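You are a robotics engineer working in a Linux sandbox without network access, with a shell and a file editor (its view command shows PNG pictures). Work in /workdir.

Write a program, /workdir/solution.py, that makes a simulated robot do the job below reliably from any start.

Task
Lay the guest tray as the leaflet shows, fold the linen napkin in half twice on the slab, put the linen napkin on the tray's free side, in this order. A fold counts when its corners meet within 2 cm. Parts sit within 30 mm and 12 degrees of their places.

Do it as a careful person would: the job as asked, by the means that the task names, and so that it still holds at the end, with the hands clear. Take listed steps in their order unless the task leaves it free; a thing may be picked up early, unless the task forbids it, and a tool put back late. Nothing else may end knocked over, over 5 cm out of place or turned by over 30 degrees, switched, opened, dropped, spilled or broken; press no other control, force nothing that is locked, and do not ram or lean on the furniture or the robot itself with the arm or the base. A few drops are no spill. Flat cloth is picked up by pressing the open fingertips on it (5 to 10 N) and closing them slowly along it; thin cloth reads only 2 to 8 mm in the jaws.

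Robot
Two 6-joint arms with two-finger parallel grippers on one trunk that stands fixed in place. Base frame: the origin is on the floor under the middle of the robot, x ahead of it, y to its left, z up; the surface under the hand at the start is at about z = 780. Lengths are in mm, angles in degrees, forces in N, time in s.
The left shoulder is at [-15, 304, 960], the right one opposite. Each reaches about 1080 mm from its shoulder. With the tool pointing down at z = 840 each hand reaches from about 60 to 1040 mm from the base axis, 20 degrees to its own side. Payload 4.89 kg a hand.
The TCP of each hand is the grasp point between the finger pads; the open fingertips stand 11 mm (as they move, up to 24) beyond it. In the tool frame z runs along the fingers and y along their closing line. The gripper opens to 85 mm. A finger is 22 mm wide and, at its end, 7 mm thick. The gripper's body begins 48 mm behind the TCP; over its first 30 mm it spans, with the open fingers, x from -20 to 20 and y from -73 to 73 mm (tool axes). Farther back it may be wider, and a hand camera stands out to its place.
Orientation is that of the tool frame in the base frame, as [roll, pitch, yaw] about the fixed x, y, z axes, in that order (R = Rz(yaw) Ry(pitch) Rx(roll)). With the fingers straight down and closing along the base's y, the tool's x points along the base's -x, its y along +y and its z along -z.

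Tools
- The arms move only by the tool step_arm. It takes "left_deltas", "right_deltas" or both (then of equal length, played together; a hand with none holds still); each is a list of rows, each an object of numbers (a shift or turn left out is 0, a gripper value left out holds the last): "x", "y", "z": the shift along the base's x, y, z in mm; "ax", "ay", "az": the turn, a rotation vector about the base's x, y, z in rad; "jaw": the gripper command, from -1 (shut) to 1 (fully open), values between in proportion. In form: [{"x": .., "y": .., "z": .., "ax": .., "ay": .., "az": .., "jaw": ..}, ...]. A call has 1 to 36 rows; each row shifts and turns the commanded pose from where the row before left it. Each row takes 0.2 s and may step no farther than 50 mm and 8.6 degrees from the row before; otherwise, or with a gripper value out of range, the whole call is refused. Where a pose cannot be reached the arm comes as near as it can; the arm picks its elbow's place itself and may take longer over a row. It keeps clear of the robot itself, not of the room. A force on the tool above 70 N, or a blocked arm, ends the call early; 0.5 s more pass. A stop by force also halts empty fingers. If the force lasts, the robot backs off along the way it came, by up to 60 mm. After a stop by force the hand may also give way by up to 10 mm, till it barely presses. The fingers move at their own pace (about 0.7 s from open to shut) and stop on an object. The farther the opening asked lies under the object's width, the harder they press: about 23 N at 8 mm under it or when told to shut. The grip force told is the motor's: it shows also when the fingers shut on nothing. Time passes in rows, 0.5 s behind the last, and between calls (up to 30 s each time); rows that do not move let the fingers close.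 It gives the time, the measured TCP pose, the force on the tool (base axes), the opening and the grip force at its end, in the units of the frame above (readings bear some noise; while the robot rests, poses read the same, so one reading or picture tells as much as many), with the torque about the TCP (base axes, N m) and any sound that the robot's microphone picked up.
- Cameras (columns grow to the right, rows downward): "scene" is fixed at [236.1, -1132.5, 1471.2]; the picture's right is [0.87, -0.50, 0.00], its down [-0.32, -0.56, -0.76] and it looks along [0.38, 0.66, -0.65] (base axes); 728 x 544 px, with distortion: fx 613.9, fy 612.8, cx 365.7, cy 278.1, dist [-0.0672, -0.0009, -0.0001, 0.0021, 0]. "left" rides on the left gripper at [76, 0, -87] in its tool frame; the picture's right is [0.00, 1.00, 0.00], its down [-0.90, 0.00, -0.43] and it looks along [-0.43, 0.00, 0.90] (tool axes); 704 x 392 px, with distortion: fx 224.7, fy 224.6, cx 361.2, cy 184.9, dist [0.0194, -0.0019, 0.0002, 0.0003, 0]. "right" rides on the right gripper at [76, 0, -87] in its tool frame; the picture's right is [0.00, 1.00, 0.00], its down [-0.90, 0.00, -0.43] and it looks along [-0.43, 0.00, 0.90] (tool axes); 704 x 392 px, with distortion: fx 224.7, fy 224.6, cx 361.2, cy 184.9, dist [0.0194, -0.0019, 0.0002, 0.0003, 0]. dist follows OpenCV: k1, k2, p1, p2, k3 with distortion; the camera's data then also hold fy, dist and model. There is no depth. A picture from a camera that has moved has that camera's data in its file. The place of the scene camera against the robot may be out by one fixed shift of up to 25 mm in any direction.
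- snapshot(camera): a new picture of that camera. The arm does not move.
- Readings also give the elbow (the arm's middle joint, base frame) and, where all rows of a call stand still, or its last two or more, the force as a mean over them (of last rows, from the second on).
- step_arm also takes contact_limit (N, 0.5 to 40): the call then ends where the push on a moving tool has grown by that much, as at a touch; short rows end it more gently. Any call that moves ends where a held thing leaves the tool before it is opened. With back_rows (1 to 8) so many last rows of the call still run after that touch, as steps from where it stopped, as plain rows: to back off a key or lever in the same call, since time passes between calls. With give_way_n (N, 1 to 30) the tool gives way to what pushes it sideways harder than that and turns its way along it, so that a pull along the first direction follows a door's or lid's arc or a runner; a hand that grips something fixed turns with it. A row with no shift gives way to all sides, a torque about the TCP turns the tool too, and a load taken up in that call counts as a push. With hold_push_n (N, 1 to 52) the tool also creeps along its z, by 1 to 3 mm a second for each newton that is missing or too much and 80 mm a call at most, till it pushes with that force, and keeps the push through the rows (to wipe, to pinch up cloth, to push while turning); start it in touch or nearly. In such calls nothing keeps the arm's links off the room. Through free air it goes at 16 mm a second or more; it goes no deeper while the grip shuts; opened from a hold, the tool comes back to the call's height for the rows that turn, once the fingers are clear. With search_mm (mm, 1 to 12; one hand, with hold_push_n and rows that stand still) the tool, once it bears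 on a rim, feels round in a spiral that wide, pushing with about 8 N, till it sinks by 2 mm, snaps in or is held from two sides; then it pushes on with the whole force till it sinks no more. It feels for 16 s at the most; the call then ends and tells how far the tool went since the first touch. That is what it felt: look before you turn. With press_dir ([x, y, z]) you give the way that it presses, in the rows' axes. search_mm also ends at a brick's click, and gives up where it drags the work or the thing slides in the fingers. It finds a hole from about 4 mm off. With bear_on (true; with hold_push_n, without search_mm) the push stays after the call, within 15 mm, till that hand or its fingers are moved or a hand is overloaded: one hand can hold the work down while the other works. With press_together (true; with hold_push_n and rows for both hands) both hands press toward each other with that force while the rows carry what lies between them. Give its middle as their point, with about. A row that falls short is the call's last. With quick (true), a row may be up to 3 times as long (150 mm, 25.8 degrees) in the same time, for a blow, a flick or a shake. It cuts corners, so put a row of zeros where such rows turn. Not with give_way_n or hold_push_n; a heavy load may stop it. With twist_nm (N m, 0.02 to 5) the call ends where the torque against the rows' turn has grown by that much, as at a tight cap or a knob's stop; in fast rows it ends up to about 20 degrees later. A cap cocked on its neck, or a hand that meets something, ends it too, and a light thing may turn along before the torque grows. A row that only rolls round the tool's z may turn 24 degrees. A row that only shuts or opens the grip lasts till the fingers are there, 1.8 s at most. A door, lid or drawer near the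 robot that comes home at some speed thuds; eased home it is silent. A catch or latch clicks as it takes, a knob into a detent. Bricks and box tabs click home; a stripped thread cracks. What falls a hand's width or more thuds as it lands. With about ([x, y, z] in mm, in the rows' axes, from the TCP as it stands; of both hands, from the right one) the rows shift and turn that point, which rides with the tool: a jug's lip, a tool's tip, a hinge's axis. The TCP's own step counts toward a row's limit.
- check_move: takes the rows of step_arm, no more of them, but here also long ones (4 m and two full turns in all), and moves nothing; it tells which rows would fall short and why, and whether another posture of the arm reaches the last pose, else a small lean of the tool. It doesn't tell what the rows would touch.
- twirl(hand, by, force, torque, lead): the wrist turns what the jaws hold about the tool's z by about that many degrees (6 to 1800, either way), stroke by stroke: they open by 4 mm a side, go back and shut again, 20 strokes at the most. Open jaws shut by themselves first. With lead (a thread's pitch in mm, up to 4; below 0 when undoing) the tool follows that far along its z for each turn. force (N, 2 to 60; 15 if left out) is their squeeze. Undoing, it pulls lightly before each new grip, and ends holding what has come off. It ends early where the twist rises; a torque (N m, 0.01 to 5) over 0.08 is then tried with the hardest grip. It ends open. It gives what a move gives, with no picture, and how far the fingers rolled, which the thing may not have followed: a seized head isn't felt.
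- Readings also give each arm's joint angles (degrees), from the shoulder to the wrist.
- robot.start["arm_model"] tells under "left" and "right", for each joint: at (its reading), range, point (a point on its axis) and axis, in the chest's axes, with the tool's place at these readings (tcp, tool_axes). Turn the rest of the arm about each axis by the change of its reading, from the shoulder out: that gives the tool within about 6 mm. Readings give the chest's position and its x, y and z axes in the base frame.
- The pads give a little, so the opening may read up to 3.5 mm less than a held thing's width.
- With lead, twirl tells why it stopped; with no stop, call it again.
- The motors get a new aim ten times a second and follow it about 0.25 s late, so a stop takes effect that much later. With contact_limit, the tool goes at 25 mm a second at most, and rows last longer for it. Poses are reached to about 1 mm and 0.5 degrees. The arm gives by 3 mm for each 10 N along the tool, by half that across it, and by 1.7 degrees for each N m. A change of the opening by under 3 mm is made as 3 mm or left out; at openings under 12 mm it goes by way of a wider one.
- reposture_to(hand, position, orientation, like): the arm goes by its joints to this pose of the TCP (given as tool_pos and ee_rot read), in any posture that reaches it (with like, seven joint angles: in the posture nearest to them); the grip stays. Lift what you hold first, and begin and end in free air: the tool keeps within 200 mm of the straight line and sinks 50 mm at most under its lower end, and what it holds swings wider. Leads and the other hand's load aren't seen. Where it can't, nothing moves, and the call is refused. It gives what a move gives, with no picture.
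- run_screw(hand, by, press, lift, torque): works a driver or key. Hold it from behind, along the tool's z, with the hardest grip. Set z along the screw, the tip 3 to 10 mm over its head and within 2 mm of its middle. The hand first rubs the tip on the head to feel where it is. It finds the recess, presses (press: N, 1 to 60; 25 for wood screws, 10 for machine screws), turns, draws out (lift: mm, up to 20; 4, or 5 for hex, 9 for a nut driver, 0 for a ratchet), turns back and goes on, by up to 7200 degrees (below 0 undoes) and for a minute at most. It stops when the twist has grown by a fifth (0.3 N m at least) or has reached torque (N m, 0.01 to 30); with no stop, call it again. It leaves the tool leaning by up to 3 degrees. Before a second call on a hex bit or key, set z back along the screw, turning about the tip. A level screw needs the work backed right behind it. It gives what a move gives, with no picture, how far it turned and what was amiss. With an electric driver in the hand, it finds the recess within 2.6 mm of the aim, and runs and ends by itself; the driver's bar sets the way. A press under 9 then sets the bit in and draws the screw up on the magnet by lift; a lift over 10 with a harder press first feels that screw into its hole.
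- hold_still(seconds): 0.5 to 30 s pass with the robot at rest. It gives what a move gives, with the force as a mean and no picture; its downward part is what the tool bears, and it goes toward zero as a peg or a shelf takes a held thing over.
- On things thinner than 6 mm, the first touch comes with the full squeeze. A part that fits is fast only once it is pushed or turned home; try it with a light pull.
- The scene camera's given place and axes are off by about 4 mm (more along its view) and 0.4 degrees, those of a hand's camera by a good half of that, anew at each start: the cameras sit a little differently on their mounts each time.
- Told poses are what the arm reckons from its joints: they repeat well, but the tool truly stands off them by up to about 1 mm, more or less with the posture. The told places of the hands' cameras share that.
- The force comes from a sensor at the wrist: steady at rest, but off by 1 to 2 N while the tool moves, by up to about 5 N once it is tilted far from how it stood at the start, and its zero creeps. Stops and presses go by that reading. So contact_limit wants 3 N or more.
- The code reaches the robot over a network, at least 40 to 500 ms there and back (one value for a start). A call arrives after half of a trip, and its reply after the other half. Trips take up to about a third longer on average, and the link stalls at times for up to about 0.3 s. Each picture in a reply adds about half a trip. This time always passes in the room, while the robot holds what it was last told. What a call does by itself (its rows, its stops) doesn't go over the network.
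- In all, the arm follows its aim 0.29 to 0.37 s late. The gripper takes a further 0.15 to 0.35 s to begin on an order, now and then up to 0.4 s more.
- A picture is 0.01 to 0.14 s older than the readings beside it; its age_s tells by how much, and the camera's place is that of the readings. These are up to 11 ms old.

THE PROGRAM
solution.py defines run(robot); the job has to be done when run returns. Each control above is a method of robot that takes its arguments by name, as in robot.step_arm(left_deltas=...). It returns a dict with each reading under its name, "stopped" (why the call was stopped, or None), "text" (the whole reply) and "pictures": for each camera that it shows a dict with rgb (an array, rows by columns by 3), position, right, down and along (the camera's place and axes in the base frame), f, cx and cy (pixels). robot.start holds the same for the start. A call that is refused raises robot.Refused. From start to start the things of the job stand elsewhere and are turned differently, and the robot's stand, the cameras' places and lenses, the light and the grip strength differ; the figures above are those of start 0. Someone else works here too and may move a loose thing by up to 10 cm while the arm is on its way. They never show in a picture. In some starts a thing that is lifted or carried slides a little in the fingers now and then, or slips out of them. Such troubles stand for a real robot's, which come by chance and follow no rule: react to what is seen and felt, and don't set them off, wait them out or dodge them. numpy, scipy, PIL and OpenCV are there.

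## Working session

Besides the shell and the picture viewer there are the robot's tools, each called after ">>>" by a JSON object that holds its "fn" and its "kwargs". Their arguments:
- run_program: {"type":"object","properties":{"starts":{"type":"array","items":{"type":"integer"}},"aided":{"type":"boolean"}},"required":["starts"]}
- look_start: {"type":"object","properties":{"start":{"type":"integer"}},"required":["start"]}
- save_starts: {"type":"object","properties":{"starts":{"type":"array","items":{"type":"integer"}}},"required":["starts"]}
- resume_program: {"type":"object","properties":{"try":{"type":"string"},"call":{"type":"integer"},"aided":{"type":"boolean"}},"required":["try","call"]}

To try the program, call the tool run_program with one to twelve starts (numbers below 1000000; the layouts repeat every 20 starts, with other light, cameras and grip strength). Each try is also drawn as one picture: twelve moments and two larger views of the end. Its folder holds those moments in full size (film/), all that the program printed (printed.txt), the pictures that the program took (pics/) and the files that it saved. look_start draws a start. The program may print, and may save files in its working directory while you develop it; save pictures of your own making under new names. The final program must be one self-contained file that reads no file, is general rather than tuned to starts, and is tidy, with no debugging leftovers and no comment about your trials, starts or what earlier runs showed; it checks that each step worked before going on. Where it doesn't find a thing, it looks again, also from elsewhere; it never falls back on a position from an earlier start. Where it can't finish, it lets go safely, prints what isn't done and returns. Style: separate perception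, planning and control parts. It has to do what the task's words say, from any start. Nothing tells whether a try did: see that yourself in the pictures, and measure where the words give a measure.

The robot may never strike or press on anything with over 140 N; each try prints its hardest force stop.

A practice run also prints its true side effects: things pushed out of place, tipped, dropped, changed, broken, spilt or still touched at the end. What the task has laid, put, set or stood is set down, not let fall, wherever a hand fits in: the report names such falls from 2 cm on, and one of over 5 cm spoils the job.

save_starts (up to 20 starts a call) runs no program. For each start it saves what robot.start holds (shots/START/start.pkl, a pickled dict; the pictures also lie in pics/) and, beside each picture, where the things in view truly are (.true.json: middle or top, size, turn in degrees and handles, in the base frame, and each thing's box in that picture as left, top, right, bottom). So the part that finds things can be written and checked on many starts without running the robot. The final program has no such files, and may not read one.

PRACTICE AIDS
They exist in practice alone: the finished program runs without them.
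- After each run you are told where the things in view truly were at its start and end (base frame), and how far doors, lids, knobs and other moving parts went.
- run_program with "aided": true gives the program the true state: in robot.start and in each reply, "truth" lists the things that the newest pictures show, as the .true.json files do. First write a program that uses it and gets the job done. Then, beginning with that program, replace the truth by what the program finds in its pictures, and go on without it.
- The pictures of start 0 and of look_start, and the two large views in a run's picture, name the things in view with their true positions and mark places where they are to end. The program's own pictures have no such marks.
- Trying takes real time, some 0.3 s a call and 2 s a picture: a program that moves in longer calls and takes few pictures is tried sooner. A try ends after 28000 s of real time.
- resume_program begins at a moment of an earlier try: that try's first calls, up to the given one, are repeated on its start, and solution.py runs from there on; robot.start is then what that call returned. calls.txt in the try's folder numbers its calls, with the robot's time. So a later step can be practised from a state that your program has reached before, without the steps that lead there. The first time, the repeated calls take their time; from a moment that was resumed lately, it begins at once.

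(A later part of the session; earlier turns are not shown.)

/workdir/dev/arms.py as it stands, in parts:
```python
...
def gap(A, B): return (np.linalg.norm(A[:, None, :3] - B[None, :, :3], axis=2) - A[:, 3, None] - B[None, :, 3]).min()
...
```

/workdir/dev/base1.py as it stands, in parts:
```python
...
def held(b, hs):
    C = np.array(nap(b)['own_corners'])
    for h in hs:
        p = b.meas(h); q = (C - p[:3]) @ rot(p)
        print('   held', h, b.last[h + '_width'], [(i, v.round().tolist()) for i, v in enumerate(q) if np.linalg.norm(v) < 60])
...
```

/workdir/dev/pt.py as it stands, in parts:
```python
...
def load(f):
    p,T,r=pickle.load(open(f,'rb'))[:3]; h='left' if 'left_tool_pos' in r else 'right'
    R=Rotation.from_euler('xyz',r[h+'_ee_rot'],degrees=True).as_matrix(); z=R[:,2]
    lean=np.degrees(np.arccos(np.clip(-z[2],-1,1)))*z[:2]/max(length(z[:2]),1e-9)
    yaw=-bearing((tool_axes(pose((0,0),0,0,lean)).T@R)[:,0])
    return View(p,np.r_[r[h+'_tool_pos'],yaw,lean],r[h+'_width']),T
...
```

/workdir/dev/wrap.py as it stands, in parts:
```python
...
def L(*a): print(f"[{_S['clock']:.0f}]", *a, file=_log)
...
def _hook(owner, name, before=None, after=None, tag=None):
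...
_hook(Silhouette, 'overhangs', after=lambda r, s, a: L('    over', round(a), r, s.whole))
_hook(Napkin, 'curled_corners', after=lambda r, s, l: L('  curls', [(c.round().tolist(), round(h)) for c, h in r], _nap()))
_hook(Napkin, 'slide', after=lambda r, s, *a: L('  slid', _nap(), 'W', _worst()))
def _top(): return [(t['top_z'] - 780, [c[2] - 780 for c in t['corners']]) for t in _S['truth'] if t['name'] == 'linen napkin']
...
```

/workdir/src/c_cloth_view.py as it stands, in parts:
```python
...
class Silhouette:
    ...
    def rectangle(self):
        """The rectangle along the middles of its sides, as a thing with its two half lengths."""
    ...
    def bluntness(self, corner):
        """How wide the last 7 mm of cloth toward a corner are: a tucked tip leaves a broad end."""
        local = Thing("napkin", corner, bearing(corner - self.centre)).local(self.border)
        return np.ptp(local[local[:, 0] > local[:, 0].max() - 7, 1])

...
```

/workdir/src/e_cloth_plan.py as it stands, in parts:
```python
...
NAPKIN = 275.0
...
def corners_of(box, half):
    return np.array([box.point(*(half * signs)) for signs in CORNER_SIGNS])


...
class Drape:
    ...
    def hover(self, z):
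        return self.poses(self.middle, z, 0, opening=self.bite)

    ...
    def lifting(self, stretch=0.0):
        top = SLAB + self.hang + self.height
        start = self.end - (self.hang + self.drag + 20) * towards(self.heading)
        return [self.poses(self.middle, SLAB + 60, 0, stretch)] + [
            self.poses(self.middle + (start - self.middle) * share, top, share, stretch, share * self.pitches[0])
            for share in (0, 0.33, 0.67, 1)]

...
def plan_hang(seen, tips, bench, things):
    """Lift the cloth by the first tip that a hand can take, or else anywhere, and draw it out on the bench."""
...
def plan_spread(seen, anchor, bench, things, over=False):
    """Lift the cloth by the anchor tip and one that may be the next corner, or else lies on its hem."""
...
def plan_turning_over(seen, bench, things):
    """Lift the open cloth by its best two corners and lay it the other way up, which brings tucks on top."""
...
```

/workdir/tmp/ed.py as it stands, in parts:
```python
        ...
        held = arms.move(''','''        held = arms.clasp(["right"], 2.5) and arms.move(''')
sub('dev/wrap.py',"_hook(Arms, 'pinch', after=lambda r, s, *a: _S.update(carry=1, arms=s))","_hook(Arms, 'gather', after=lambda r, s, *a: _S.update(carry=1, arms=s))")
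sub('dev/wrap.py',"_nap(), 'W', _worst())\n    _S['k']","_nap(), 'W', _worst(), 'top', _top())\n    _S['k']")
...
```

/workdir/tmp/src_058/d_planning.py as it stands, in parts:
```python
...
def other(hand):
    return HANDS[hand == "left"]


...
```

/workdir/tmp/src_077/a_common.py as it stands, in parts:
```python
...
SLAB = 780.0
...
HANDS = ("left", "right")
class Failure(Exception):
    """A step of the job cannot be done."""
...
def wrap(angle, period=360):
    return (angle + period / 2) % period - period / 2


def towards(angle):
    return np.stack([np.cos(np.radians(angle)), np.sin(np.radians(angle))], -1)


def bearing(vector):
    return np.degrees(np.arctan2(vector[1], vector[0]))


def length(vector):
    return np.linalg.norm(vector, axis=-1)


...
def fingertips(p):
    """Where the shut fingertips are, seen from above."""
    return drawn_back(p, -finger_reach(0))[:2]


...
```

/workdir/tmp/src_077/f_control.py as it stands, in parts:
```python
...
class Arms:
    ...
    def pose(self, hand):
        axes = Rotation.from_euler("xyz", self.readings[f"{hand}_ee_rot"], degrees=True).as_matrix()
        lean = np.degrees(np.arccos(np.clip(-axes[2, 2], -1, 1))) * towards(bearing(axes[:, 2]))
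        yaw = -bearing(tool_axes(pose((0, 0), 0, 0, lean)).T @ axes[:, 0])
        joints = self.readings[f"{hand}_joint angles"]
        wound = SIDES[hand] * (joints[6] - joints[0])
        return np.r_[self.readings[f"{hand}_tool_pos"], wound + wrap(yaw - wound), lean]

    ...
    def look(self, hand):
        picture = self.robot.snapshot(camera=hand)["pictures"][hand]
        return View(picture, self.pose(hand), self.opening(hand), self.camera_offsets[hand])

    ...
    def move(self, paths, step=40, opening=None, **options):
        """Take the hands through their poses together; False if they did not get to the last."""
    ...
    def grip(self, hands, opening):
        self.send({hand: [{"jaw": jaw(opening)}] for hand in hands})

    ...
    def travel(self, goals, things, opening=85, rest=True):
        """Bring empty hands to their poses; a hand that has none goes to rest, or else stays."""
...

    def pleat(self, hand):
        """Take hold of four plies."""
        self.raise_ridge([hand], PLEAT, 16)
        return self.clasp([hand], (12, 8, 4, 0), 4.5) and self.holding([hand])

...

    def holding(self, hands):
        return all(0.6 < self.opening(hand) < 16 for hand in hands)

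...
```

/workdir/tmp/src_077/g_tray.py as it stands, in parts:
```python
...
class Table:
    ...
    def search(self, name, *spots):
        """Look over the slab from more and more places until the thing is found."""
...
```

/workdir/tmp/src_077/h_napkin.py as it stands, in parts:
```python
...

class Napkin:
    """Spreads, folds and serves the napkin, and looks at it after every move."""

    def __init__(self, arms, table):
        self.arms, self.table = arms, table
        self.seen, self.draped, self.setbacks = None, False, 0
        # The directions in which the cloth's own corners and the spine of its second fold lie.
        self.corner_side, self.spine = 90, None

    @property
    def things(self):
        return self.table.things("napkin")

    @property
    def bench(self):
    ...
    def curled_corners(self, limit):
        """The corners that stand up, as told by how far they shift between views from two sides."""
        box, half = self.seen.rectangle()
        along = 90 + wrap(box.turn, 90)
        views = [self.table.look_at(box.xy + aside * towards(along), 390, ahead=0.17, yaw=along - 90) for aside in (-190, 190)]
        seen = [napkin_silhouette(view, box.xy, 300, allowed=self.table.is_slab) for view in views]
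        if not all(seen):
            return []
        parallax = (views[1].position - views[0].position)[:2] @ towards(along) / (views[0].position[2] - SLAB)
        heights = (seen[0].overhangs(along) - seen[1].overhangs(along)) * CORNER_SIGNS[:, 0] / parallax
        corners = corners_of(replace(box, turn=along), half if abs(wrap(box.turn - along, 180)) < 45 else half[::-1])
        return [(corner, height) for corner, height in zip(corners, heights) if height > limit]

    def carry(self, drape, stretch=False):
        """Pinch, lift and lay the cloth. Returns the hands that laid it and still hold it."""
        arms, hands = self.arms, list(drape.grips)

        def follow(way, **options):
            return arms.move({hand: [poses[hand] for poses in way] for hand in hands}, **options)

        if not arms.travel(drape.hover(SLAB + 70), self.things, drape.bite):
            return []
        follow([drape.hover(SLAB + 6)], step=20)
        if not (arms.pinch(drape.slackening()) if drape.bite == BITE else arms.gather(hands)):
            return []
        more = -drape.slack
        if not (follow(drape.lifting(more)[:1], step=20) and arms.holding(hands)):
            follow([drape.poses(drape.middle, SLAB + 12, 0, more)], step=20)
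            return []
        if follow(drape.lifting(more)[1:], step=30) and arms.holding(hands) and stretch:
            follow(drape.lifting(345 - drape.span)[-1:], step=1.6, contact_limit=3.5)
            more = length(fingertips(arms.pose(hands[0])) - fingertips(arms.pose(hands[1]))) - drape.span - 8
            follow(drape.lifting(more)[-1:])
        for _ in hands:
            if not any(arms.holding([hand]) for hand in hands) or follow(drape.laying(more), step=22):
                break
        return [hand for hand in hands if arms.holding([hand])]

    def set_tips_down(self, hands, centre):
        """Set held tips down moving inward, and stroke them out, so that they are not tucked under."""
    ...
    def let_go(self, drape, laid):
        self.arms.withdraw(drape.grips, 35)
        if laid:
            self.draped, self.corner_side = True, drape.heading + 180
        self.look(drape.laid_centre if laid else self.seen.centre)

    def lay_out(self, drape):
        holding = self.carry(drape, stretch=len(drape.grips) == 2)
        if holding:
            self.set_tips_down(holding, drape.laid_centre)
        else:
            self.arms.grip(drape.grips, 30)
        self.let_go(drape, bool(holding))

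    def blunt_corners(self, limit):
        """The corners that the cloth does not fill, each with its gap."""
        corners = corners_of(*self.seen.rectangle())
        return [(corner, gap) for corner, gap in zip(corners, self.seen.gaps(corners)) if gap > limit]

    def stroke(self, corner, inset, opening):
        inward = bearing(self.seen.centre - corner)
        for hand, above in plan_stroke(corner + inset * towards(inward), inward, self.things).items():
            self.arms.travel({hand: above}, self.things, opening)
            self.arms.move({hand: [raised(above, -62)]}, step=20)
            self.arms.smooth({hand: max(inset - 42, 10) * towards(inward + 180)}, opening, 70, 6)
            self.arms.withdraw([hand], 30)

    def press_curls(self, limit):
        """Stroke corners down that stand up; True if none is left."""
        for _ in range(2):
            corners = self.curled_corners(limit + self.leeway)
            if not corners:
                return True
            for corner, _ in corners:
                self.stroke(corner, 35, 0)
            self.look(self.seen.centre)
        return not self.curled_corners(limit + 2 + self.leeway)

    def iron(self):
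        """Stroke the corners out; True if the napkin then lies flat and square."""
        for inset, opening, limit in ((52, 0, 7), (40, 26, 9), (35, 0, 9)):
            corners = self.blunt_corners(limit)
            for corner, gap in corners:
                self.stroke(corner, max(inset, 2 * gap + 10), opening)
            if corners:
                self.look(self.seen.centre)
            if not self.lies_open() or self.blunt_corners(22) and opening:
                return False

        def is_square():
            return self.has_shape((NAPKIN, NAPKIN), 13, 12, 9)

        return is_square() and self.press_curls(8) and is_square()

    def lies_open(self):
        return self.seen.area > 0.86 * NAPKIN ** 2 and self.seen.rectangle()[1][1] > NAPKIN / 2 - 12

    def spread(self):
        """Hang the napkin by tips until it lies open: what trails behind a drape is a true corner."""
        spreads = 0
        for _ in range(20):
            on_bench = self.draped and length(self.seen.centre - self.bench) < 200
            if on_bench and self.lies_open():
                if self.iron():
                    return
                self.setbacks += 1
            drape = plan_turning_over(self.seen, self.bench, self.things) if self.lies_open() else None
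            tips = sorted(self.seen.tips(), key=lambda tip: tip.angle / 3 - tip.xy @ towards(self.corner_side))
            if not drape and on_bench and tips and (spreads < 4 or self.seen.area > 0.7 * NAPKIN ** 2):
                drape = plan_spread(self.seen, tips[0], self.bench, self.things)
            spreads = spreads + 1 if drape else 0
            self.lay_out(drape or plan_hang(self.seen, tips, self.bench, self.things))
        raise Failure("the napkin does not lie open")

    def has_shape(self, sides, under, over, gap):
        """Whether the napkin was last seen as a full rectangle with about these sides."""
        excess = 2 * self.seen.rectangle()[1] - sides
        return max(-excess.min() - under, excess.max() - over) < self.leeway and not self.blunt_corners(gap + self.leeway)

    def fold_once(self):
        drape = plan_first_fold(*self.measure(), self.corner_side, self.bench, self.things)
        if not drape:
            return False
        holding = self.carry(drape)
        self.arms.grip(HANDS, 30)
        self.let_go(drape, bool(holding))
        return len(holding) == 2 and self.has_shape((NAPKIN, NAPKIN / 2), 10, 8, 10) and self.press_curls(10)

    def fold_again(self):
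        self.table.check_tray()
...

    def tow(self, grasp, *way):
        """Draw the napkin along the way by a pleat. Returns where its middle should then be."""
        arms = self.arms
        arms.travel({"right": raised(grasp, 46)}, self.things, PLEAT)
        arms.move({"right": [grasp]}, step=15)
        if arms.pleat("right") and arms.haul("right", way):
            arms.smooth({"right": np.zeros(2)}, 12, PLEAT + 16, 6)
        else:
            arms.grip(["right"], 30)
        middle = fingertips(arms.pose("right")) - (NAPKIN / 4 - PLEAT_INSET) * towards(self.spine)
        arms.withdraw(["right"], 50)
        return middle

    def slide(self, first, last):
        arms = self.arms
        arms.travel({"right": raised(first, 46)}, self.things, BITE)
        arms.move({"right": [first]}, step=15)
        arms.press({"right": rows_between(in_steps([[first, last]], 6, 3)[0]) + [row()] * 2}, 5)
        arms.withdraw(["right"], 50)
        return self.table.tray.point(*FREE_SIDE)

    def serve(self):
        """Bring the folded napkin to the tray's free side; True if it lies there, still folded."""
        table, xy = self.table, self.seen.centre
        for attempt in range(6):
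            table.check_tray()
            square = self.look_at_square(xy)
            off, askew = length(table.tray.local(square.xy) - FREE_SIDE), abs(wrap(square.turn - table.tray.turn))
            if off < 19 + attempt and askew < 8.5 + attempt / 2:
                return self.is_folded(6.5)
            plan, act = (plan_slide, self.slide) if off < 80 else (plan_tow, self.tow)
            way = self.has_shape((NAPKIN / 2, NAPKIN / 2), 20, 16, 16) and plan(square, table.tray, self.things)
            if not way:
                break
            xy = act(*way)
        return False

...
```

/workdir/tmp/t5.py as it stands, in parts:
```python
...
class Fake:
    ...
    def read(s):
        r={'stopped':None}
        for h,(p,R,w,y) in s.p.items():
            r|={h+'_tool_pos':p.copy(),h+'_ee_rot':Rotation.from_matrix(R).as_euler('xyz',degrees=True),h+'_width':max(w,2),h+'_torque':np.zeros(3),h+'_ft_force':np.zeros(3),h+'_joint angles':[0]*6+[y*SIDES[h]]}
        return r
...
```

```bash
cd /workdir && for s in 109 110 111 113 114 116 118; do echo == $s; grep -E "DRAPE|DONE|  seen|  pinch|END" runs/077_start$s/log.txt | python -c "
import sys,re
for l in sys.stdin:
    t=l.split()[0]
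    if 'DRAPE' in l: print(t,'DRAPE',l.split()[2],l.count('[')-3+0,re.search(r'tail \S+',l)[0],re.search(r'head \S+',l)[0],end=' | ')
    elif 'pinch' in l: print(re.search(r'pinch (\[.*?\])',l)[1],end=' | ')
    elif 'seen' in l:
        m=re.search(r'seen (\d+) area (\S+) \S+ rect \[.*?\] (\S+) (\[.*?\])',l)
        print('#'+m[1],m[2],m[4]) if m else print(l[:40])
    elif 'DONE' in l: print('   ',l[:l.index('[[')] if '[[' in l else l)
"; done 2>&1 | cut -c1-150
```

```text
== 109
#39 0.23 [139.   80.9]
[270] DRAPE spread 1 tail -86 head 125 | [2.4] | #40 0.59 [192.3 172.6]
[319] DRAPE spread 2 tail 170 head 0 | [2.0, 1.6] | #41 0.49 [193.5 124.9]
[372] DRAPE spread 2 tail 30 head 180 | [1.6, 1.6] | #43 0.91 [273.8 254.4]
#46 1.05 [277.6 212.1]
    [466] DONE iron False sb0 
[466] DRAPE spread 2 tail 99 head 0 | [2.0, 1.6] | #47 0.93 [269.4 264.8]
#48 0.96 [270.4 269.2]
    [562] DONE iron True sb1 
    [562] DONE spread None sb1 
#51 0.96 [270.5 269.1]
#52 0.96 [269.8 269.5]
[572] DRAPE fold_once 2 tail 357 head 202 | [2.0, 2.0] | #53 0.49 [275. 136.]
    [619] DONE fold_once True sb1 
#57 0.49 [273.7 135.9]
#58 0.49 [274.9 136. ]
[632] DRAPE fold_again 2 tail 112 head -91 | #59 0.26 [141.9 136.2]
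    [687] DONE fold_again True sb1 
#61 0.26 [141.4 136.4]
#63 0.25 [140.3 133.7]
    [734] DONE serve True sb1 
== 110
#35 0.33 [179.5 127.7]
[215] DRAPE spread 1 tail -95 head -125 | [2.1] | #36 0.49 [192.5 132.9]
[264] DRAPE spread 2 tail -69 head 155 | [2.7, 2.1] | #38 0.94 [271.5 263.4]
#40 0.94 [269.5 265.8]
#42 0.93 [269.1 263.6]
#44 0.93 [270.8 260.6]
    [369] DONE iron False sb0 
[369] DRAPE spread 2 tail 244 head 0 | [2.1, 2.4] | #45 0.78 [269.4 220.5]
[417] DRAPE spread 2 tail 278 head 180 | [2.4, 3.3] | #47 0.79 [263.8 225.2]
[467] DRAPE spread 2 tail 261 head 0 | [1.5, 2.4] | #48 0.79 [264.4 228.8]
[516] DRAPE spread 2 tail 1 head 180 | [2.1, 1.5] | #49 0.96 [271.8 266.5]
#50 0.97 [271.4 269.3]
    [591] DONE iron True sb1 
    [591] DONE spread None sb1 
#53 0.97 [270.5 269.2]
#54 0.97 [271.2 269.2]
[600] DRAPE fold_once 2 tail 180 head 22 | [2.4, 1.5] | #55 0.50 [274.6 137.2]
    [653] DONE fold_once True sb1 
#59 0.50 [273.8 136.4]
#60 0.49 [274.5 135.5]
[666] DRAPE fold_again 2 tail 112 head -91 | #61 0.30 [166.7 135.3]
    [720] DONE fold_again False sb1 
[720] DRAPE spread 2 tail 342 head 180 | [2.1, 2.1] | #62 0.48 [168.8 142.2]
[774] DRAPE spread 2 tail 220 head 0 | [2.1, 2.7] | #63 0.69 [207.5 183.5]
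[829] DRAPE spread 2 tail 72 head 180 | [1.5, 2.1] | #65 0.92 [269.  261.8]
#66 0.95 [269.6 266.4]
    [933] DONE iron True sb2 
    [933] DONE spread None sb2 
#69 0.95 [269.1 266.2]
#70 0.95 [269.7 266.5]
[943] DRAPE fold_once 2 tail 186 head 22 | [1.5, 2.4] | #71 0.50 [278.6 136.4]
    [977] DONE fold_once False sb2 
== 111
#35 0.29 [157.1 122.4]
[227] DRAPE spread 1 tail -107 head 125 | [2.1] | #36 0.61 [216.  185.7]
[267] DRAPE spread 1 tail 111 head -125 | [2.1] | #37 0.66 [225.5 197. ]
[309] DRAPE spread 2 tail 194 head 0 | [1.6, 2.3] | #38 0.74 [254.  221.4]
[356] DRAPE spread 2 tail 268 head 180 | [1.6, 2.1] | #40 0.95 [271.1 267.7]
#41 0.97 [271.7 271.6]
#42 0.97 [271.8 271. ]
#43 0.97 [271.2 271. ]
    [455] DONE iron False sb0 
[455] DRAPE spread 2 tail 181 head 0 | [2.1, 1.6] | #45 0.95 [272.5 270.7]
#47 0.96 [272.3 269.5]
#48 0.98 [272.8 272. ]
#49 0.98 [273.1 272. ]
    [589] DONE iron False sb1 
[589] DRAPE spread 2 tail 182 head 0 | [2.1, 2.1] | #50 0.67 [268.  187.4]
[653] DRAPE spread 1 tail -40 head 125 | [2.1] | #51 0.33 [196.7  85.5]
[694] DRAPE spread 1 tail 144 head -125 | [3.7] | #52 0.41 [212.  126.1]
[735] DRAPE spread 2 tail 170 head 0 | [2.1, 2.8] | #53 0.71 [253.4 213.9]
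[795] DRAPE spread 2 tail 295 head 180 | [2.8, 1.6] | #55 0.95 [271.2 269.8]
#56 0.98 [272.6 271.8]
    [877] DONE iron True sb2 
    [877] DONE spread None sb2 
#59 0.98 [272.1 272. ]
#60 0.98 [272.5 272. ]
[886] DRAPE fold_once 2 tail 539 head 22 | [2.1, 2.3] | #61 0.51 [277.9 138.4]
    [934] DONE fold_once True sb2 
#65 0.50 [277.6 137.8]
#67 0.50 [277.2 137. ]
[948] DRAPE fold_again 2 tail 112 head -87 | #68 0.26 [140.8 137.2]
    [1006] DONE fold_again True sb2 
#70 0.26 [140.7 137.1]
#72 0.24 [139.5 131.1]
    [1049] DONE serve True sb2 
== 113
#39 0.25 [147.2 104.3]
[228] DRAPE spread 1 tail -95 head 125 | [1.7] | #40 0.52 [186.8 145.9]
[269] DRAPE spread 2 tail 170 head 0 | [2.4, 1.7] | #41 0.97 [274.  270.3]
#43 0.98 [274.1 273.8]
#44 0.99 [274.7 274.3]
#46 0.99 [274.3 274.2]
    [376] DONE iron False sb0 
[376] DRAPE spread 2 tail 364 head 180 | [2.4, 2.0] | #47 0.84 [274.8 233.9]
[422] DRAPE spread 2 tail 169 head 0 | [2.4, 2.0] | #48 0.96 [274.7 267.7]
#50 0.96 [272.6 269.8]
#51 0.98 [275.1 272.2]
#52 0.99 [275.3 273.3]
    [530] DONE iron True sb1 
    [530] DONE spread None sb1 
#56 0.99 [274.8 273.1]
#57 0.99 [275.2 273.5]
[541] DRAPE fold_once 2 tail 368 head 202 | [2.4, 2.4] | #58 0.50 [279.4 135.5]
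    [582] DONE fold_once True sb1 
#63 0.50 [277.7 136.1]
#64 0.51 [279.7 137.2]
[596] DRAPE fold_again 2 tail 112 head -92 | #65 0.26 [142.  137.4]
    [653] DONE fold_again True sb1 
#67 0.26 [141.3 137.9]
#69 0.25 [139.7 137.5]
#72 0.25 [138.7 138.5]
    [710] DONE serve False sb1 
[710] DRAPE spread 1 tail 133 head -125 | [7.1] | #74 0.30 [168.3 130. ]
[754] DRAPE spread 2 tail 205 head 0 | [1.4, 2.0] | #75 0.48 [276.7 133.9]
[810] DRAPE spread 2 tail 274 head 180 | [2.7, 2.0] | #76 0.48 [265.5 139.2]
[859] DRAPE spread 2 tail 168 head 0 | [1.7, 3.1] | #77 0.42 [262.4 121.7]
[905] DRAPE spread 2 tail 12 head 180 | [2.0, 2.4] | #79 0.44 [260.6 129.9]
== 114
#35 0.24 [148.6  97.2]
[248] DRAPE spread 1 tail -101 head 125 | [2.0] | #36 0.66 [187.9 177.5]
[295] DRAPE spread 2 tail 153 head 0 | [2.4, 2.4] | #37 0.41 [206.3 110.5]
[347] DRAPE spread 1 tail 18 head -125 | [3.6] | #39 0.39 [251.9 119.6]
[396] DRAPE spread 2 tail -64 head 155 | [2.0, 4.8] | #41 0.59 [252.3 177.9]
[457] DRAPE spread 2 tail 246 head 0 | [2.7, 2.4] | #42 0.64 [256.1 190. ]
[509] DRAPE spread 2 tail 91 head 205 | [2.0, 3.2] | #44 0.90 [266.7 255.5]
#45 0.91 [270.9 252.7]
    [603] DONE iron False sb0 
[603] DRAPE spread 2 tail 294 head 180 | [2.7, 3.2] | #47 0.69 [262.6 202.3]
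[658] DRAPE spread 1 tail 129 head -125 | [2.0] | #48 0.52 [289.1 137.1]
[704] DRAPE spread 1 tail -126 head 125 | [3.2] | #49 0.56 [262.4 150.8]
[755] DRAPE spread 2 tail 175 head 0 | [4.1, 4.1] | #50 0.73 [234.1 226.5]
[804] DRAPE spread 2 tail 89 head 180 | [7.7, 2.7] | #52 0.90 [269.1 251.2]
#53 0.90 [271.1 250.5]
    [878] DONE iron False sb1 
[878] DRAPE spread 2 tail 185 head 0 | [2.0, 3.6] | #54 0.85 [268.4 241.7]
== 116
#35 0.29 [138.7 105.9]
[230] DRAPE spread 1 tail -82 head 125 | [2.1] | #36 0.52 [185.2 138.4]
[275] DRAPE spread 2 tail 162 head 0 | [2.3, 2.1] | #37 0.96 [270.7 267.5]
#38 0.97 [270.7 269.5]
    [363] DONE iron True sb0 
    [363] DONE spread None sb0 
#41 0.96 [270.2 269.2]
#42 0.96 [270.3 269.1]
[373] DRAPE fold_once 2 tail 363 head 202 | [2.3, 2.1] | #43 0.50 [275.3 136.5]
    [416] DONE fold_once True sb0 
#48 0.50 [275.  136.8]
#50 0.50 [275.3 136.8]
[432] DRAPE fold_again 2 tail 112 head -91 | #51 0.26 [141.5 137.5]
    [484] DONE fold_again True sb0 
#53 0.26 [141.3 137.7]
#55 0.25 [137.6 136.4]
    [526] DONE serve True sb0 
== 118
#35 0.30 [152.  125.4]
[236] DRAPE spread 1 tail -118 head 125 | [1.8] | #36 0.57 [245.  156.9]
[281] DRAPE spread 2 tail 91 head 0 | [3.8, 3.1] | #37 0.75 [241.7 238.8]
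[332] DRAPE spread 2 tail 356 head 180 | [2.1, 1.8] | #39 0.86 [262.1 253.5]
#40 0.93 [267.9 266.9]
#41 0.93 [268.6 267.3]
    [462] DONE iron False sb0 
[462] DRAPE spread 2 tail 362 head 180 | [1.8, 2.1] | #42 0.76 [271.6 216.3]
[513] DRAPE spread 2 tail 190 head 0 | [2.8, 1.8] | #43 0.44 [205.8 137. ]
[560] DRAPE spread 1 tail -34 head 125 | [2.1] | #44 0.45 [253.3 138.9]
[609] DRAPE spread 1 tail 113 head -125 | [2.1] | #45 0.42 [296.3 109.6]
[658] DRAPE spread 1 tail -114 head 125 | [2.4] | #46 0.52 [249.5 125.6]
[709] DRAPE spread 1 tail 105 head -125 | [2.4] | #47 0.54 [270.7 146.9]
[756] DRAPE spread 2 tail -59 head 180 | [1.8, 3.1] | #48 0.63 [246.8 191.4]
[806] DRAPE spread 2 tail 265 head 0 | [2.1, 2.1] | #49 0.95 [271.5 268.4]
#50 0.96 [271.8 269.2]
#53 0.97 [271.1 269.9]
#56 0.97 [271.1 270. ]
    [952] DONE iron False sb1 
```

```bash
cd /workdir && for d in runs/077_start* runs/074_start*; do echo == $d; awk '/DRAPE fold_again/{f=1} f&&/(bite|> grip4|> grip9|> grip3|> hang|DONE fold_again|push)/{print} /DONE fold_again/{f=0}' $d/log.txt | sed -E 's/\[\[[^W]*\]\]//; s/top.*//; s/^\[[0-9]+\] +//' | tr '\n' ';' | sed 's/push [0-9]* //g' | cut -c1-900; echo; done 2>&1 | head -30
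```

```text
== runs/077_start108
[(41.2, 9.2), (41.6, 7.8)];[(11.5, 7.4), (12.1, 7.4)];[(11.2, 7.4), (12.1, 9.6)];[(43.6, 8.1), (43.6, 8.8)];[(69.1, 8.3), (68.8, 8.7)];[(11.5, 7.6), (11.5, 8.3)];bite [11.5, 11.2] ;> grip4 [(4.9, 4.6), (5.6, 7.8)]  W 217.0 ;> hang [(4.9, 4.6), (4.3, 3.7)]  W 26.0 ;DONE fold_again True sb0  W 12.0;

== runs/077_start109
[(41.6, 7.5), (41.6, 8.7)];[(11.2, 8.9), (11.2, 6.8)];[(11.2, 6.3), (11.2, 8.7)];[(43.2, 9.3), (43.6, 7.1)];[(68.8, 8.1), (68.8, 7.8)];[(11.6, 7.7), (11.2, 7.9)];bite [11.2, 11.2] ;> grip4 [(4.4, 15.0), (3.6, 13.9)]  W 206.0 ;> hang [(4.0, 13.1), (3.2, 12.6)]  W 23.0 ;DONE fold_again True sb1  W 11.0;

== runs/077_start110
[(41.1, 7.5), (41.7, 8.4)];[(10.8, 8.5), (10.8, 6.7)];[(10.8, 7.5), (10.8, 8.7)];[(43.5, 7.6), (43.5, 7.2)];[(68.7, 7.7), (68.7, 7.9)];[(12.0, 8.3), (11.7, 9.1)];bite [11.1, 11.1] ;> grip4 [(5.7, 10.5), (3.3, 10.4)]  W 218.0 ;DONE fold_again False sb1  W 170.0;

== runs/077_start111
[(41.6, 13.5), (41.6, 7.8)];[(12.0, 8.1), (11.3, 8.6)];[(12.0, 7.9), (11.3, 8.5)];[(43.2, 8.0), (43.7, 9.1)];[(68.3, 8.8), (68.3, 6.9)];[(10.8, 7.6), (11.3, 8.4)];bite [10.8, 10.8] ;> grip4 [(5.5, 9.8), (3.7, 8.8)]  W 214.0 ;> hang [(4.4, 5.1), (3.2, 7.6)]  W 129.0 ;DONE fold_again True sb2  W 16.0;

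== runs/077_start112
[(41.3, 7.7), (42.1, 9.5)];[(11.3, 8.6), (12.1, 8.8)];[(11.3, 6.9), (12.1, 7.4)];[(43.3, 7.3), (44.1, 9.3)];[(68.2, 7.5), (69.0, 7.0)];[(11.7, 8.3), (12.1, 7.8)];bite [12.1, 11.3] ;> grip4 [(5.5, 6.8), (3.9, 7.4)]  W 218.0 ;> hang [(3.5, 0.1), (3.9, 6.8)]  W 34.0 ;DONE fold_again False sb0  W 38.0;

== runs/077_start113
[(41.5, 7.0), (41.5, 8.6)];[(11.2, 9.0), (11.6, 8.4)];[(11.2, 8.5), (11.6, 8.3)];[(43.5, 7.1), (43.9, 8.5)];[(68.7, 7.4), (68.7, 7.3)];[(11.9, 7.6), (11.6, 8.0)];bite [11.6, 11.6] ;> grip4 [(4.1, 7.0), (4.4, 9.1)]  W 212.0 ;> hang [(4.1, 6.5), (4.1, 7.6)]  W 33.0 ;DONE fold_again True sb1  W 16.0;

== runs/077_start114

== runs/077_start115
[(41.5, 8.0), (41.5, 8.9)];[(12.5, 7.5), (12.5, 8.4)];[(12.5, 7.8), (12.5, 6.7)];[(43.9, 7.5), (43.2, 6.9)];[(69.1, 8.6), (68.9, 8.5)];[(12.0, 7.5), (12.5, 8.3)];bite [12.0, 12.0] ;> grip4 [(4.8, 2.3), (4.8, 2.9)]  W 217.0 ;> hang [(4.8, 1.9), (4.8, 2.4)]  W 16.0 ;DONE fold_again True sb0  W 7.0;

== runs/077_start116
[(41.6, 7.3), (41.6, 8.5)];[(11.7, 6.5), (11.7, 9.0)];[(11.7, 8.3), (11.7, 7.3)];[(43.7, 6.9), (43.2, 8.1)];[(68.9, 7.7), (68.4, 7.5)];[(13.3, 8.5), (11.7, 7.7)];bite [11.7, 12.7] ;> grip4 [(4.4, 3.7), (3.6, 9.3)]  W 211.0 ;> hang [(3.9, 2.3), (3.6, 9.2)]  W 22.0 ;DONE fold_again True sb0  W 8.0;

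== runs/077_start117
[(41.6, 9.7), (41.3, 7.1)];[(11.2, 6.6), (11.2, 7.8)];[(11.2, 8.9), (11.2, 7.7)];[(43.0, 7.2), (43.0, 8.6)];[(68.9, 6.9), (68.2, 7.1)];[(11.2, 7.3), (10.8, 7.8)];bite [10.8, 11.2] ;> grip4 [(3.5, 12.2), (5.9, 10.1)]  W 215.0 ;> hang [(3.5, 11.7), (4.9, 4.0)]  W 15.0 ;DONE fold_again True sb0  W 14.0;

== runs/077_start118
```

```bash
cd /workdir && cat > tmp/t30.py <<'E'
import pickle,sys,glob,numpy as np
for d in sorted(glob.glob('runs/077_start*')+glob.glob('runs/074_start*')):
    try: ev=pickle.load(open(d+'/events.pkl','rb'))
    except Exception as e: print(d,'no');continue
    v=open(d+'/log.txt').readline()[12:60].strip()
    E=[e for e in ev if e[1]=='fold_again' and len(e[2])>=1]
    out=[];on=False
    for e in E:
        w=[round(e[2][h][2],1) for h in e[2]]; z=round(list(e[2].values())[0][0][2]-780)
        if max(w)<7 or on:
            on=max(w)<7
            C=np.array(e[3]); 
            out.append(f"z{z} {w} "+(str((C[:,2]-780).tolist()) if z>100 else ''))
    print(d[-12:],v,' | '.join(out))
E
python tmp/t30.py; grep -h "DONE fold_again" runs/074_start*/log.txt | sed -E 's/\[\[.*\]\]//' | tr '\n' ';'
```

```text
074_start100 8 {'KIND': 'S2'} 074_start100 z28 [3.6, 4.4]  | z82 [3.6, 3.6]  | z172 [3.1, 3.6] [59, 30, 25, 47] | z36 [3.1, 3.6]  | z36 [20.4, 20.4] 
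074_start101 4 {'KIND': 'S2'} 074_start101 z28 [4.1, 4.3]  | z84 [4.1, 4.1]  | z172 [3.6, 4.1] [47, 42, 42, 56] | z36 [3.6, 4.1]  | z36 [19.6, 20.0] 
074_start102 1 {'KIND': 'S4'} 074_start102 z28 [4.6, 5.7]  | z82 [4.2, 5.3]  | z172 [4.2, 5.3] [37, 43, 44, 41] | z36 [4.2, 5.3]  | z36 [20.1, 20.1] 
074_start103 7 {'KIND': 'S4'} 074_start103 z28 [5.6, 4.0]  | z82 [4.9, 4.0]  | z170 [4.9, 4.0] [37, 51, 44, 39] | z36 [4.9, 4.0]  | z36 [19.6, 20.0] 
074_start104 10 {'KIND': 'S2'} 074_start104 z28 [4.0, 4.0]  | z82 [4.0, 3.5]  | z173 [3.5, 3.5] [52, 57, 49, 47] | z36 [3.5, 3.5]  | z36 [20.0, 19.5] 
074_start105 3 {'KIND': 'S4'} 074_start105 z28 [4.0, 5.9]  | z82 [4.0, 4.0]  | z172 [4.0, 4.0] [33, 41, 46, 37] | z36 [4.0, 4.0]  | z36 [20.1, 20.1] 
074_start106 6 {'KIND': 'S2'} 074_start106 z29 [6.0]  | z28 [19.5, 20.3] 
074_start107 0 {'KIND': 'S2'} 074_start107 z28 [4.0, 6.7]  | z81 [4.0, 6.4]  | z172 [3.5, 6.4] [38, 52, 61, 39] | z36 [3.5, 6.4]  | z36 [19.5, 20.3] 
/074_start96 9 {'KIND': 'S4'} 074_start96 z28 [5.1, 3.5]  | z82 [4.7, 3.1]  | z172 [4.7, 3.1] [10, 21, 24, 17] | z36 [4.7, 3.1]  | z36 [19.5, 19.9] 
/074_start97 11 {'KIND': 'S4'} 074_start97 z28 [6.0, 4.4]  | z27 [9.6]  | z27 [4.8]  | z82 [4.4, 4.0]  | z172 [4.4, 4.0] [36, 54, 42, 37] | z36 [4.4, 4.0]  | z36 [19.6, 20.0] 
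/074_start98 5 {'KIND': 'S4'} 074_start98 z28 [4.3, 5.0]  | z82 [4.3, 5.0]  | z172 [4.0, 5.0] [40, 45, 38, 42] | z36 [4.0, 5.0]  | z36 [20.5, 20.5] 
/074_start99 2 {'KIND': 'S2'} 074_start99 
077_start108 10 {'ASKEW': 'False'} 077_start108 z27 [4.9, 5.6]  | z82 [4.9, 4.3]  | z172 [4.9, 4.3] [36, 53, 40, 38] | z35 [4.9, 4.3]  | z35 [20.0, 20.3] 
077_start109 6 {'ASKEW': 'False'} 077_start109 z28 [4.4, 3.6]  | z81 [4.0, 3.2]  | z173 [4.0, 3.2] [46, 49, 43, 42] | z35 [4.0, 3.2]  | z35 [20.0, 20.0] 
077_start110 0 {'ASKEW': 'False'} 077_start110 z28 [5.7, 3.3]  | z82 [9.6, 3.3]  | z36 [3.9, 3.3]  | z35 [20.1, 20.4] 
077_start111 3 {'ASKEW': 'False'} 077_start111 z28 [5.5, 3.7]  | z82 [12.9, 3.2]  | z100 [4.4, 3.2]  | z36 [4.4, 3.2]  | z36 [20.5, 20.5] 
077_start112 5 {'ASKEW': 'False'} 077_start112 z29 [5.5, 3.9]  | z82 [3.5, 3.9]  | z172 [3.5, 3.9] [4, 24, 23, 15] | z36 [3.5, 3.9]  | z36 [19.5, 19.9] 
077_start113 2 {'ASKEW': 'True'} 077_start113 z28 [4.1, 4.4]  | z82 [4.1, 4.1]  | z172 [4.1, 4.1] [44, 41, 47, 52] | z36 [4.1, 3.7]  | z36 [20.1, 20.1] 
077_start114 8 {'ASKEW': 'False'} 077_start114 
077_start115 9 {'ASKEW': 'False'} 077_start115 z28 [4.8, 4.8]  | z82 [4.8, 4.8]  | z172 [4.8, 4.8] [39, 39, 39, 43] | z36 [4.8, 4.8]  | z36 [19.7, 19.9] 
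077_start116 4 {'ASKEW': 'False'} 077_start116 z28 [4.4, 3.6]  | z82 [4.4, 3.6]  | z173 [3.9, 3.6] [39, 43, 47, 40] | z35 [3.9, 3.6]  | z35 [20.0, 19.5] 
077_start117 7 {'ASKEW': 'True'} 077_start117 z28 [3.5, 5.9]  | z82 [3.5, 4.9]  | z172 [3.5, 4.9] [46, 38, 37, 44] | z36 [3.5, 4.9]  | z35 [20.3, 19.6] 
077_start118 11 {'ASKEW': 'False'} 077_start118 
077_start119 1 {'ASKEW': 'False'} 077_start119 z27 [4.0, 4.0]  | z83 [4.0, 3.2]  | z172 [4.0, 3.2] [44, 27, 34, 49] | z36 [4.0, 3.2]  | z36 [20.2, 20.5]  | z27 [4.0, 4.7]  | z82 [4.0, 4.7]  | z172 [4.0, 4.7] [37, 45, 36, 44] | z35 [4.0, 4.7]  | z36 [20.2, 19.4] 
[352] DONE fold_again False  W 58.0;[508] DONE fold_again True  W 66.0;[340] DONE fold_again True  W 9.0;[336] DONE fold_again True  W 15.0;[300] DONE fold_again True  W 36.0;[435] DONE fold_again True  W 12.0;[464] DONE fold_again False  W 224.0;[309] DONE fold_again False  W 24.0;[370] DONE fold_again True  W 22.0;[390] DONE fold_again True  W 19.0;[315] DONE fold_again True  W 8.0;
```

```bash
cd /workdir && python - <<'E'
import re
def sub(path, old, new):
    s=open(path).read(); assert s.count(old)==1,(path,old[:50],s.count(old)); open(path,'w').write(s.replace(old,new))
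H='src/h_napkin.py'
sub(H,'''class Napkin:
    """Spreads, folds and serves the napkin, and looks at it after every move."""

    def __init__(self, arms, table):
        self.arms, self.table = arms, table
        self.seen, self.draped, self.setbacks = None, False, 0
''','''# The time on the robot's clock after which the napkin is not taken up anew.
PATIENCE = 3000


class Napkin:
    """Spreads, folds and serves the napkin, and looks at it after every move."""

    def __init__(self, arms, table):
        self.arms, self.table = arms, table
        self.seen, self.draped, self.creased, self.setbacks = None, False, False, 0
''')
sub(H,'''        return [(corner, height) for corner, height in zip(corners, heights) if height > limit]
''','''        return corners[heights > limit]
''')
sub(H,'''        if not arms.travel(drape.hover(SLAB + 70), self.things, drape.bite):
''','''        def lift(way, step):
            """Cloth that slides in a grip ends the move early, but may still be held."""
            arrived = any(arms.holding(hands) and follow(way, step=step) for _ in range(2))
            arms.tighten(hands)
            return arrived and arms.holding(hands)

        if not arms.travel(drape.hover(SLAB + 70), self.things, drape.bite):
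''')
sub(H,'''        if not (follow(drape.lifting(more)[:1], step=20) and arms.holding(hands)):
''','''        if not lift(drape.lifting(more)[:1], 20):
''')
sub(H,'''        if follow(drape.lifting(more)[1:], step=30) and arms.holding(hands) and stretch:
''','''        if lift(drape.lifting(more)[1:], 30) and stretch:
''')
sub(H,'''    def lay_out(self, drape):
        holding = self.carry(drape, stretch=len(drape.grips) == 2)
        if holding:
            self.set_tips_down(holding, drape.laid_centre)
        else:
            self.arms.grip(drape.grips, 30)
        self.let_go(drape, bool(holding))

    def blunt_corners(self, limit):
        """The corners that the cloth does not fill, each with its gap."""
        corners = corners_of(*self.seen.rectangle())
        return [(corner, gap) for corner, gap in zip(corners, self.seen.gaps(corners)) if gap > limit]
''','''    def lay_out(self, drape):
        """Drape the cloth to open it. Returns the point at which the first hand has left its tip."""
        holding = self.carry(drape, stretch=len(drape.grips) == 2)
        if holding:
            self.set_tips_down(holding, drape.laid_centre)
        else:
            self.arms.grip(drape.grips, 30)
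        tip = fingertips(self.arms.pose(next(iter(drape.grips))))
        self.let_go(drape, bool(holding))
        return tip

    def blunt_corners(self, limit):
        """The corners that the cloth does not fill to a point, each with how far it falls short."""
        corners = corners_of(*self.seen.rectangle())
        faults = self.seen.gaps(corners) + [(self.seen.bluntness(corner) - 20) / 4 for corner in corners]
        return [(corner, fault) for corner, fault in zip(corners, faults) if fault > limit]
''')
s=open(H).read()
a=s.index('    def press_curls'); b=s.index('    def fold_once')
s=s[:a]+'''    def iron(self):
        """Stroke the corners out and down; True if the napkin then lies flat and square."""
        for inset, opening, limit in ((52, 0, 7), (40, 26, 9), (35, 0, 9)):
            corners = self.blunt_corners(limit)
            for corner, fault in corners:
                self.stroke(corner, max(inset, 2 * fault + 8), opening)
            if corners:
                self.look(self.seen.centre)
            if not self.lies_open() or opening and self.blunt_corners(25):
                return False
        curled = self.curled_corners(6) if self.is_square() else []
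        for corner in curled:
            self.stroke(corner, 35, 0)
        if len(curled):
            self.look(self.seen.centre)
        return self.is_square()

    def has_shape(self, sides, under, over, gap):
        """Whether the napkin was last seen as a full rectangle with about these sides."""
        box, half = self.seen.rectangle()
        excess, gaps = 2 * half - sides, self.seen.gaps(corners_of(box, half))
        return max(-excess.min() - under, excess.max() - over, gaps.max() - gap) < self.leeway

    def is_square(self):
        return self.has_shape((NAPKIN, NAPKIN), 13, 12, 11) and not self.blunt_corners(10 + self.leeway)

    def lies_open(self):
        return self.seen.area > 0.86 * NAPKIN ** 2 and self.seen.rectangle()[1][1] > NAPKIN / 2 - 12

    def is_doubled(self):
        """Whether the plies of a fold that is to be undone still lie on each other."""
        sides = cv2.minAreaRect(self.seen.border.astype(np.float32))[1]
        return self.creased and min(sides) < 165 and self.seen.area > 0.7 * np.prod(sides)

    def next_drape(self, by_two_tips):
        """Open cloth that cannot be ironed is turned over; other cloth is taken where its own corners lie."""
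        plan = self.bench, self.things
        tips = sorted(self.seen.tips(), key=lambda tip: tip.angle / 3 - tip.xy @ towards(self.corner_side))
        return (self.lies_open() and plan_turning_over(self.seen, *plan)
                or by_two_tips and tips and plan_spread(self.seen, tips[0], *plan)
                or plan_hang(self.seen, tips, *plan))

    def spread(self):
        """Hang the napkin by tips until it lies open: what trails behind a drape is a true corner."""
        spreads = doubled = 0
        while True:
            on_bench = self.draped and length(self.seen.centre - self.bench) < 200
            if on_bench and self.lies_open():
                if self.iron():
                    return
                spreads, self.setbacks = 0, self.setbacks + 1
            if self.arms.readings["clock"] > PATIENCE:
                raise Failure("the napkin does not lie open")
            drape = self.next_drape(on_bench and (spreads < 4 or spreads < 7 and self.seen.area > 0.6 * NAPKIN ** 2))
            spreads = spreads + 1 if len(drape.grips) == 2 else 0
            tip = self.lay_out(drape)
            doubled = doubled + 1 if self.is_doubled() else 0
            if doubled % 5:
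                self.corner_side = bearing(tip - self.seen.centre)

'''+s[b:]
open(H,'w').write(s)
sub(H,'''        if not drape:
            return False
        holding = self.carry(drape)
        self.arms.grip(HANDS, 30)
        self.let_go(drape, bool(holding))
        return len(holding) == 2 and self.has_shape((NAPKIN, NAPKIN / 2), 10, 8, 10) and self.press_curls(10)
''','''        if not drape:
            self.draped = False
            return False
        holding, self.creased = self.carry(drape), True
        self.arms.grip(HANDS, 30)
        self.let_go(drape, bool(holding))
        return len(holding) == 2 and self.has_shape((NAPKIN, NAPKIN / 2), 10, 8, 10)
''')
sub(H,'''    def tow(self, grasp, *way):
        """Draw the napkin along the way by a pleat. Returns where its middle should then be."""
        arms = self.arms
''','''    def tow(self, way, force):
        """Draw the napkin along the way by a pleat. Returns where its middle should then be."""
        arms, (grasp, *way) = self.arms, way
''')
sub(H,'''arms.pleat("right") and''','''arms.pleat("right", force) and''')
sub(H,'''            plan, act = (plan_slide, self.slide) if off < 80 else (plan_tow, self.tow)
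            way''','''            plan = plan_slide if off < 80 else plan_tow
            way''')
sub(H,'''            xy = act(*way)
''','''            xy = self.slide(*way) if plan is plan_slide else self.tow(way, 9 if attempt else 4.5)
''')
F='src/f_control.py'
sub(F,'''    def pleat(self, hand):
''','''    def pleat(self, hand, force):
''')
sub(F,'(12, 8, 4, 0), 4.5)','(12, 8, 4, 0), force)')
sub(F,'''    def holding(self, hands):
''','''    def tighten(self, hands):
        slack = [hand for hand in hands if self.readings[f"{hand}_grip_force"] < 0.8]
        if slack:
            self.grip(slack, 0)

    def holding(self, hands):
''')
W='dev/wrap.py'
sub(W,"[(c.round().tolist(), round(h)) for c, h in r]","[c.round().tolist() for c in r]")
sub(W,"_hook(Napkin, 'slide',","_hook(Napkin, 'is_doubled', after=lambda r, s: L('  doubled') if r else None)\n_hook(Arms, 'tighten', before=lambda s, hs: L('    forces', [(s.opening(h), s.readings[h + '_grip_force']) for h in hs]))\n_hook(Napkin, 'is_square', after=lambda r, s: L('  square', r, [round(f, 1) for c, f in s.blunt_corners(-99)]))\n_hook(Napkin, 'slide',")
E
cat tmp/t29.py; cat dev/pt.py | head -40
```

```text
import sys,re; sys.path.insert(0,'/workdir/dev')
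from pt import *
exec(open('src/d_planning.py').read()+open('src/e_cloth_plan.py').read())
def state(a):
    d,n=a.split(':'); d=f'runs/{d.replace("s","_start")}'; v,T=load(glob.glob(f'{d}/p{int(n):03d}_*.pkl')[0])
    log=open(d+'/log.txt').read().split('\n'); k=[i for i,l in enumerate(log) if f' seen {n} ' in l][0]
    m=[re.search(r'tray True \[(.*?)\] (\S+)',l) for l in log[:k] if 'tray True' in l][-1]; tray=Thing('tray',np.array(m.group(1).split(),float),float(m.group(2)))
    m=[re.search(r'leaflet \[(.*?)\] (\S+)',l) for l in log[:k] if '] leaflet' in l][-1]
    things=[tray,replace(tray,kind='surroundings'),Thing('leaflet',np.array(m.group(1).split(),float),float(m.group(2)))]+[Thing(n.rstrip(' 12'),tray.point(*uv),tray.turn+t,783) for n,(uv,t) in LEAFLET.items()]
    h=[float(re.search(r'head (\S+)',l).group(1)) for l in log[:k] if 'DRAPE' in l]
    c=np.array([t for t in T if t['name']=='linen napkin'][0]['centre'][:2])
    return v,T,napkin_silhouette(v,c,300),things,bench_of(tray),(h[-1]+180 if h else 90)
if __name__=='__main__':
  ims=[]
  for a in sys.argv[1:]:
    v,T,s,things,bench,side=state(a)
    tips=sorted(s.tips(),key=lambda t:t.angle/3-t.xy@towards(side)); D=plan_spread(s,tips[0],bench,things)
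    print(a,"anchor",tips[0].xy,D and {h:np.round(g) for h,g in D.grips.items()})
    ims.append(draw(v,s.centre,200,1.5,None,T,a,marks=[np.array(g[:2]) for g in D.grips.values()] if D else []))
  sheet(ims,5)
import pickle,glob,time,sys
exec(open('/workdir/src/a_common.py').read()+open('/workdir/src/b_perception.py').read()+open('/workdir/src/c_cloth_view.py').read())
np.set_printoptions(precision=1,suppress=True,linewidth=220)
NAME={'tray':'guest tray','cup':'teacup','creamer':'creamer','saucer':'tea saucer','tea cake':'wrapped tea cake','rice cake':'wrapped rice cake','leaflet':'leaflet'}
def load(f):
    p,T,r=pickle.load(open(f,'rb'))[:3]; h='left' if 'left_tool_pos' in r else 'right'
    R=Rotation.from_euler('xyz',r[h+'_ee_rot'],degrees=True).as_matrix(); z=R[:,2]
    lean=np.degrees(np.arccos(np.clip(-z[2],-1,1)))*z[:2]/max(length(z[:2]),1e-9)
    yaw=-bearing((tool_axes(pose((0,0),0,0,lean)).T@R)[:,0])
    return View(p,np.r_[r[h+'_tool_pos'],yaw,lean],r[h+'_width']),T
def truth(T,kind):
    out=[]
    for t in T:
        if t['name']!=NAME[kind]: continue
        c=np.array(t['centre'][:2]); y=t['yaw']
        if kind=='cup': c=c-13.5*towards(y)
        if kind=='creamer': y-=90
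        if kind=='leaflet': c=c-96*towards(y+90)
        out.append(Thing(kind,c,y,t['foot_top_z'][0]))
    return out
def err(f,ts):
    if not ts: return f'{f.xy} ? s{f.score:.2f}'
    t=min(ts,key=lambda t:length(t.xy-f.xy)); a=wrap(f.turn-t.turn,360 if f.kind in('cup','creamer') else 180)
    return f'({f.xy[0]-t.xy[0]:.0f},{f.xy[1]-t.xy[1]:.0f}|{a:.0f})s{f.score:.2f}'
def draw(v,c,H,sc,sil=None,T=None,text='',marks=()):
    g=np.arange(-H,H,sc); X=at_height(c+np.stack(np.meshgrid(-g,-g,indexing='ij'),-1),782.)
    im=np.ascontiguousarray(cv2.remap(v.picture['rgb'],v.pixels(X),None,cv2.INTER_CUBIC)[:,:,::-1])
    px=lambda p:(int((c[1]+H-p[1])/sc),int((c[0]+H-p[0])/sc))
    if sil is not None:
        for p in sil.border[::3]: cv2.circle(im,px(p),0,(255,80,0))
        for t in sil.tips(): cv2.line(im,px(t.xy),px(t.xy+12*towards(t.inward)),(0,255,255))
    for t in T or []:
        for i,k in enumerate(t.get('own_corners',[]) if t['name']=='linen napkin' else []):
            cv2.circle(im,px(k),3,(0,0,255),1); cv2.putText(im,f'{i}:{int(k[2]-780)}',px(k),0,0.35,(255,0,255))
    for m in marks: cv2.drawMarker(im,px(m),(255,255,255),cv2.MARKER_CROSS,8)
    cv2.putText(im,text,(3,12),0,0.4,(0,255,255)); return im
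def sheet(ims,cols,f='/workdir/tmp/a.png'):
    while len(ims)%cols: ims.append(ims[0]*0)
    cv2.imwrite(f,np.vstack([np.hstack(ims[i:i+cols]) for i in range(0,len(ims),cols)]))
```

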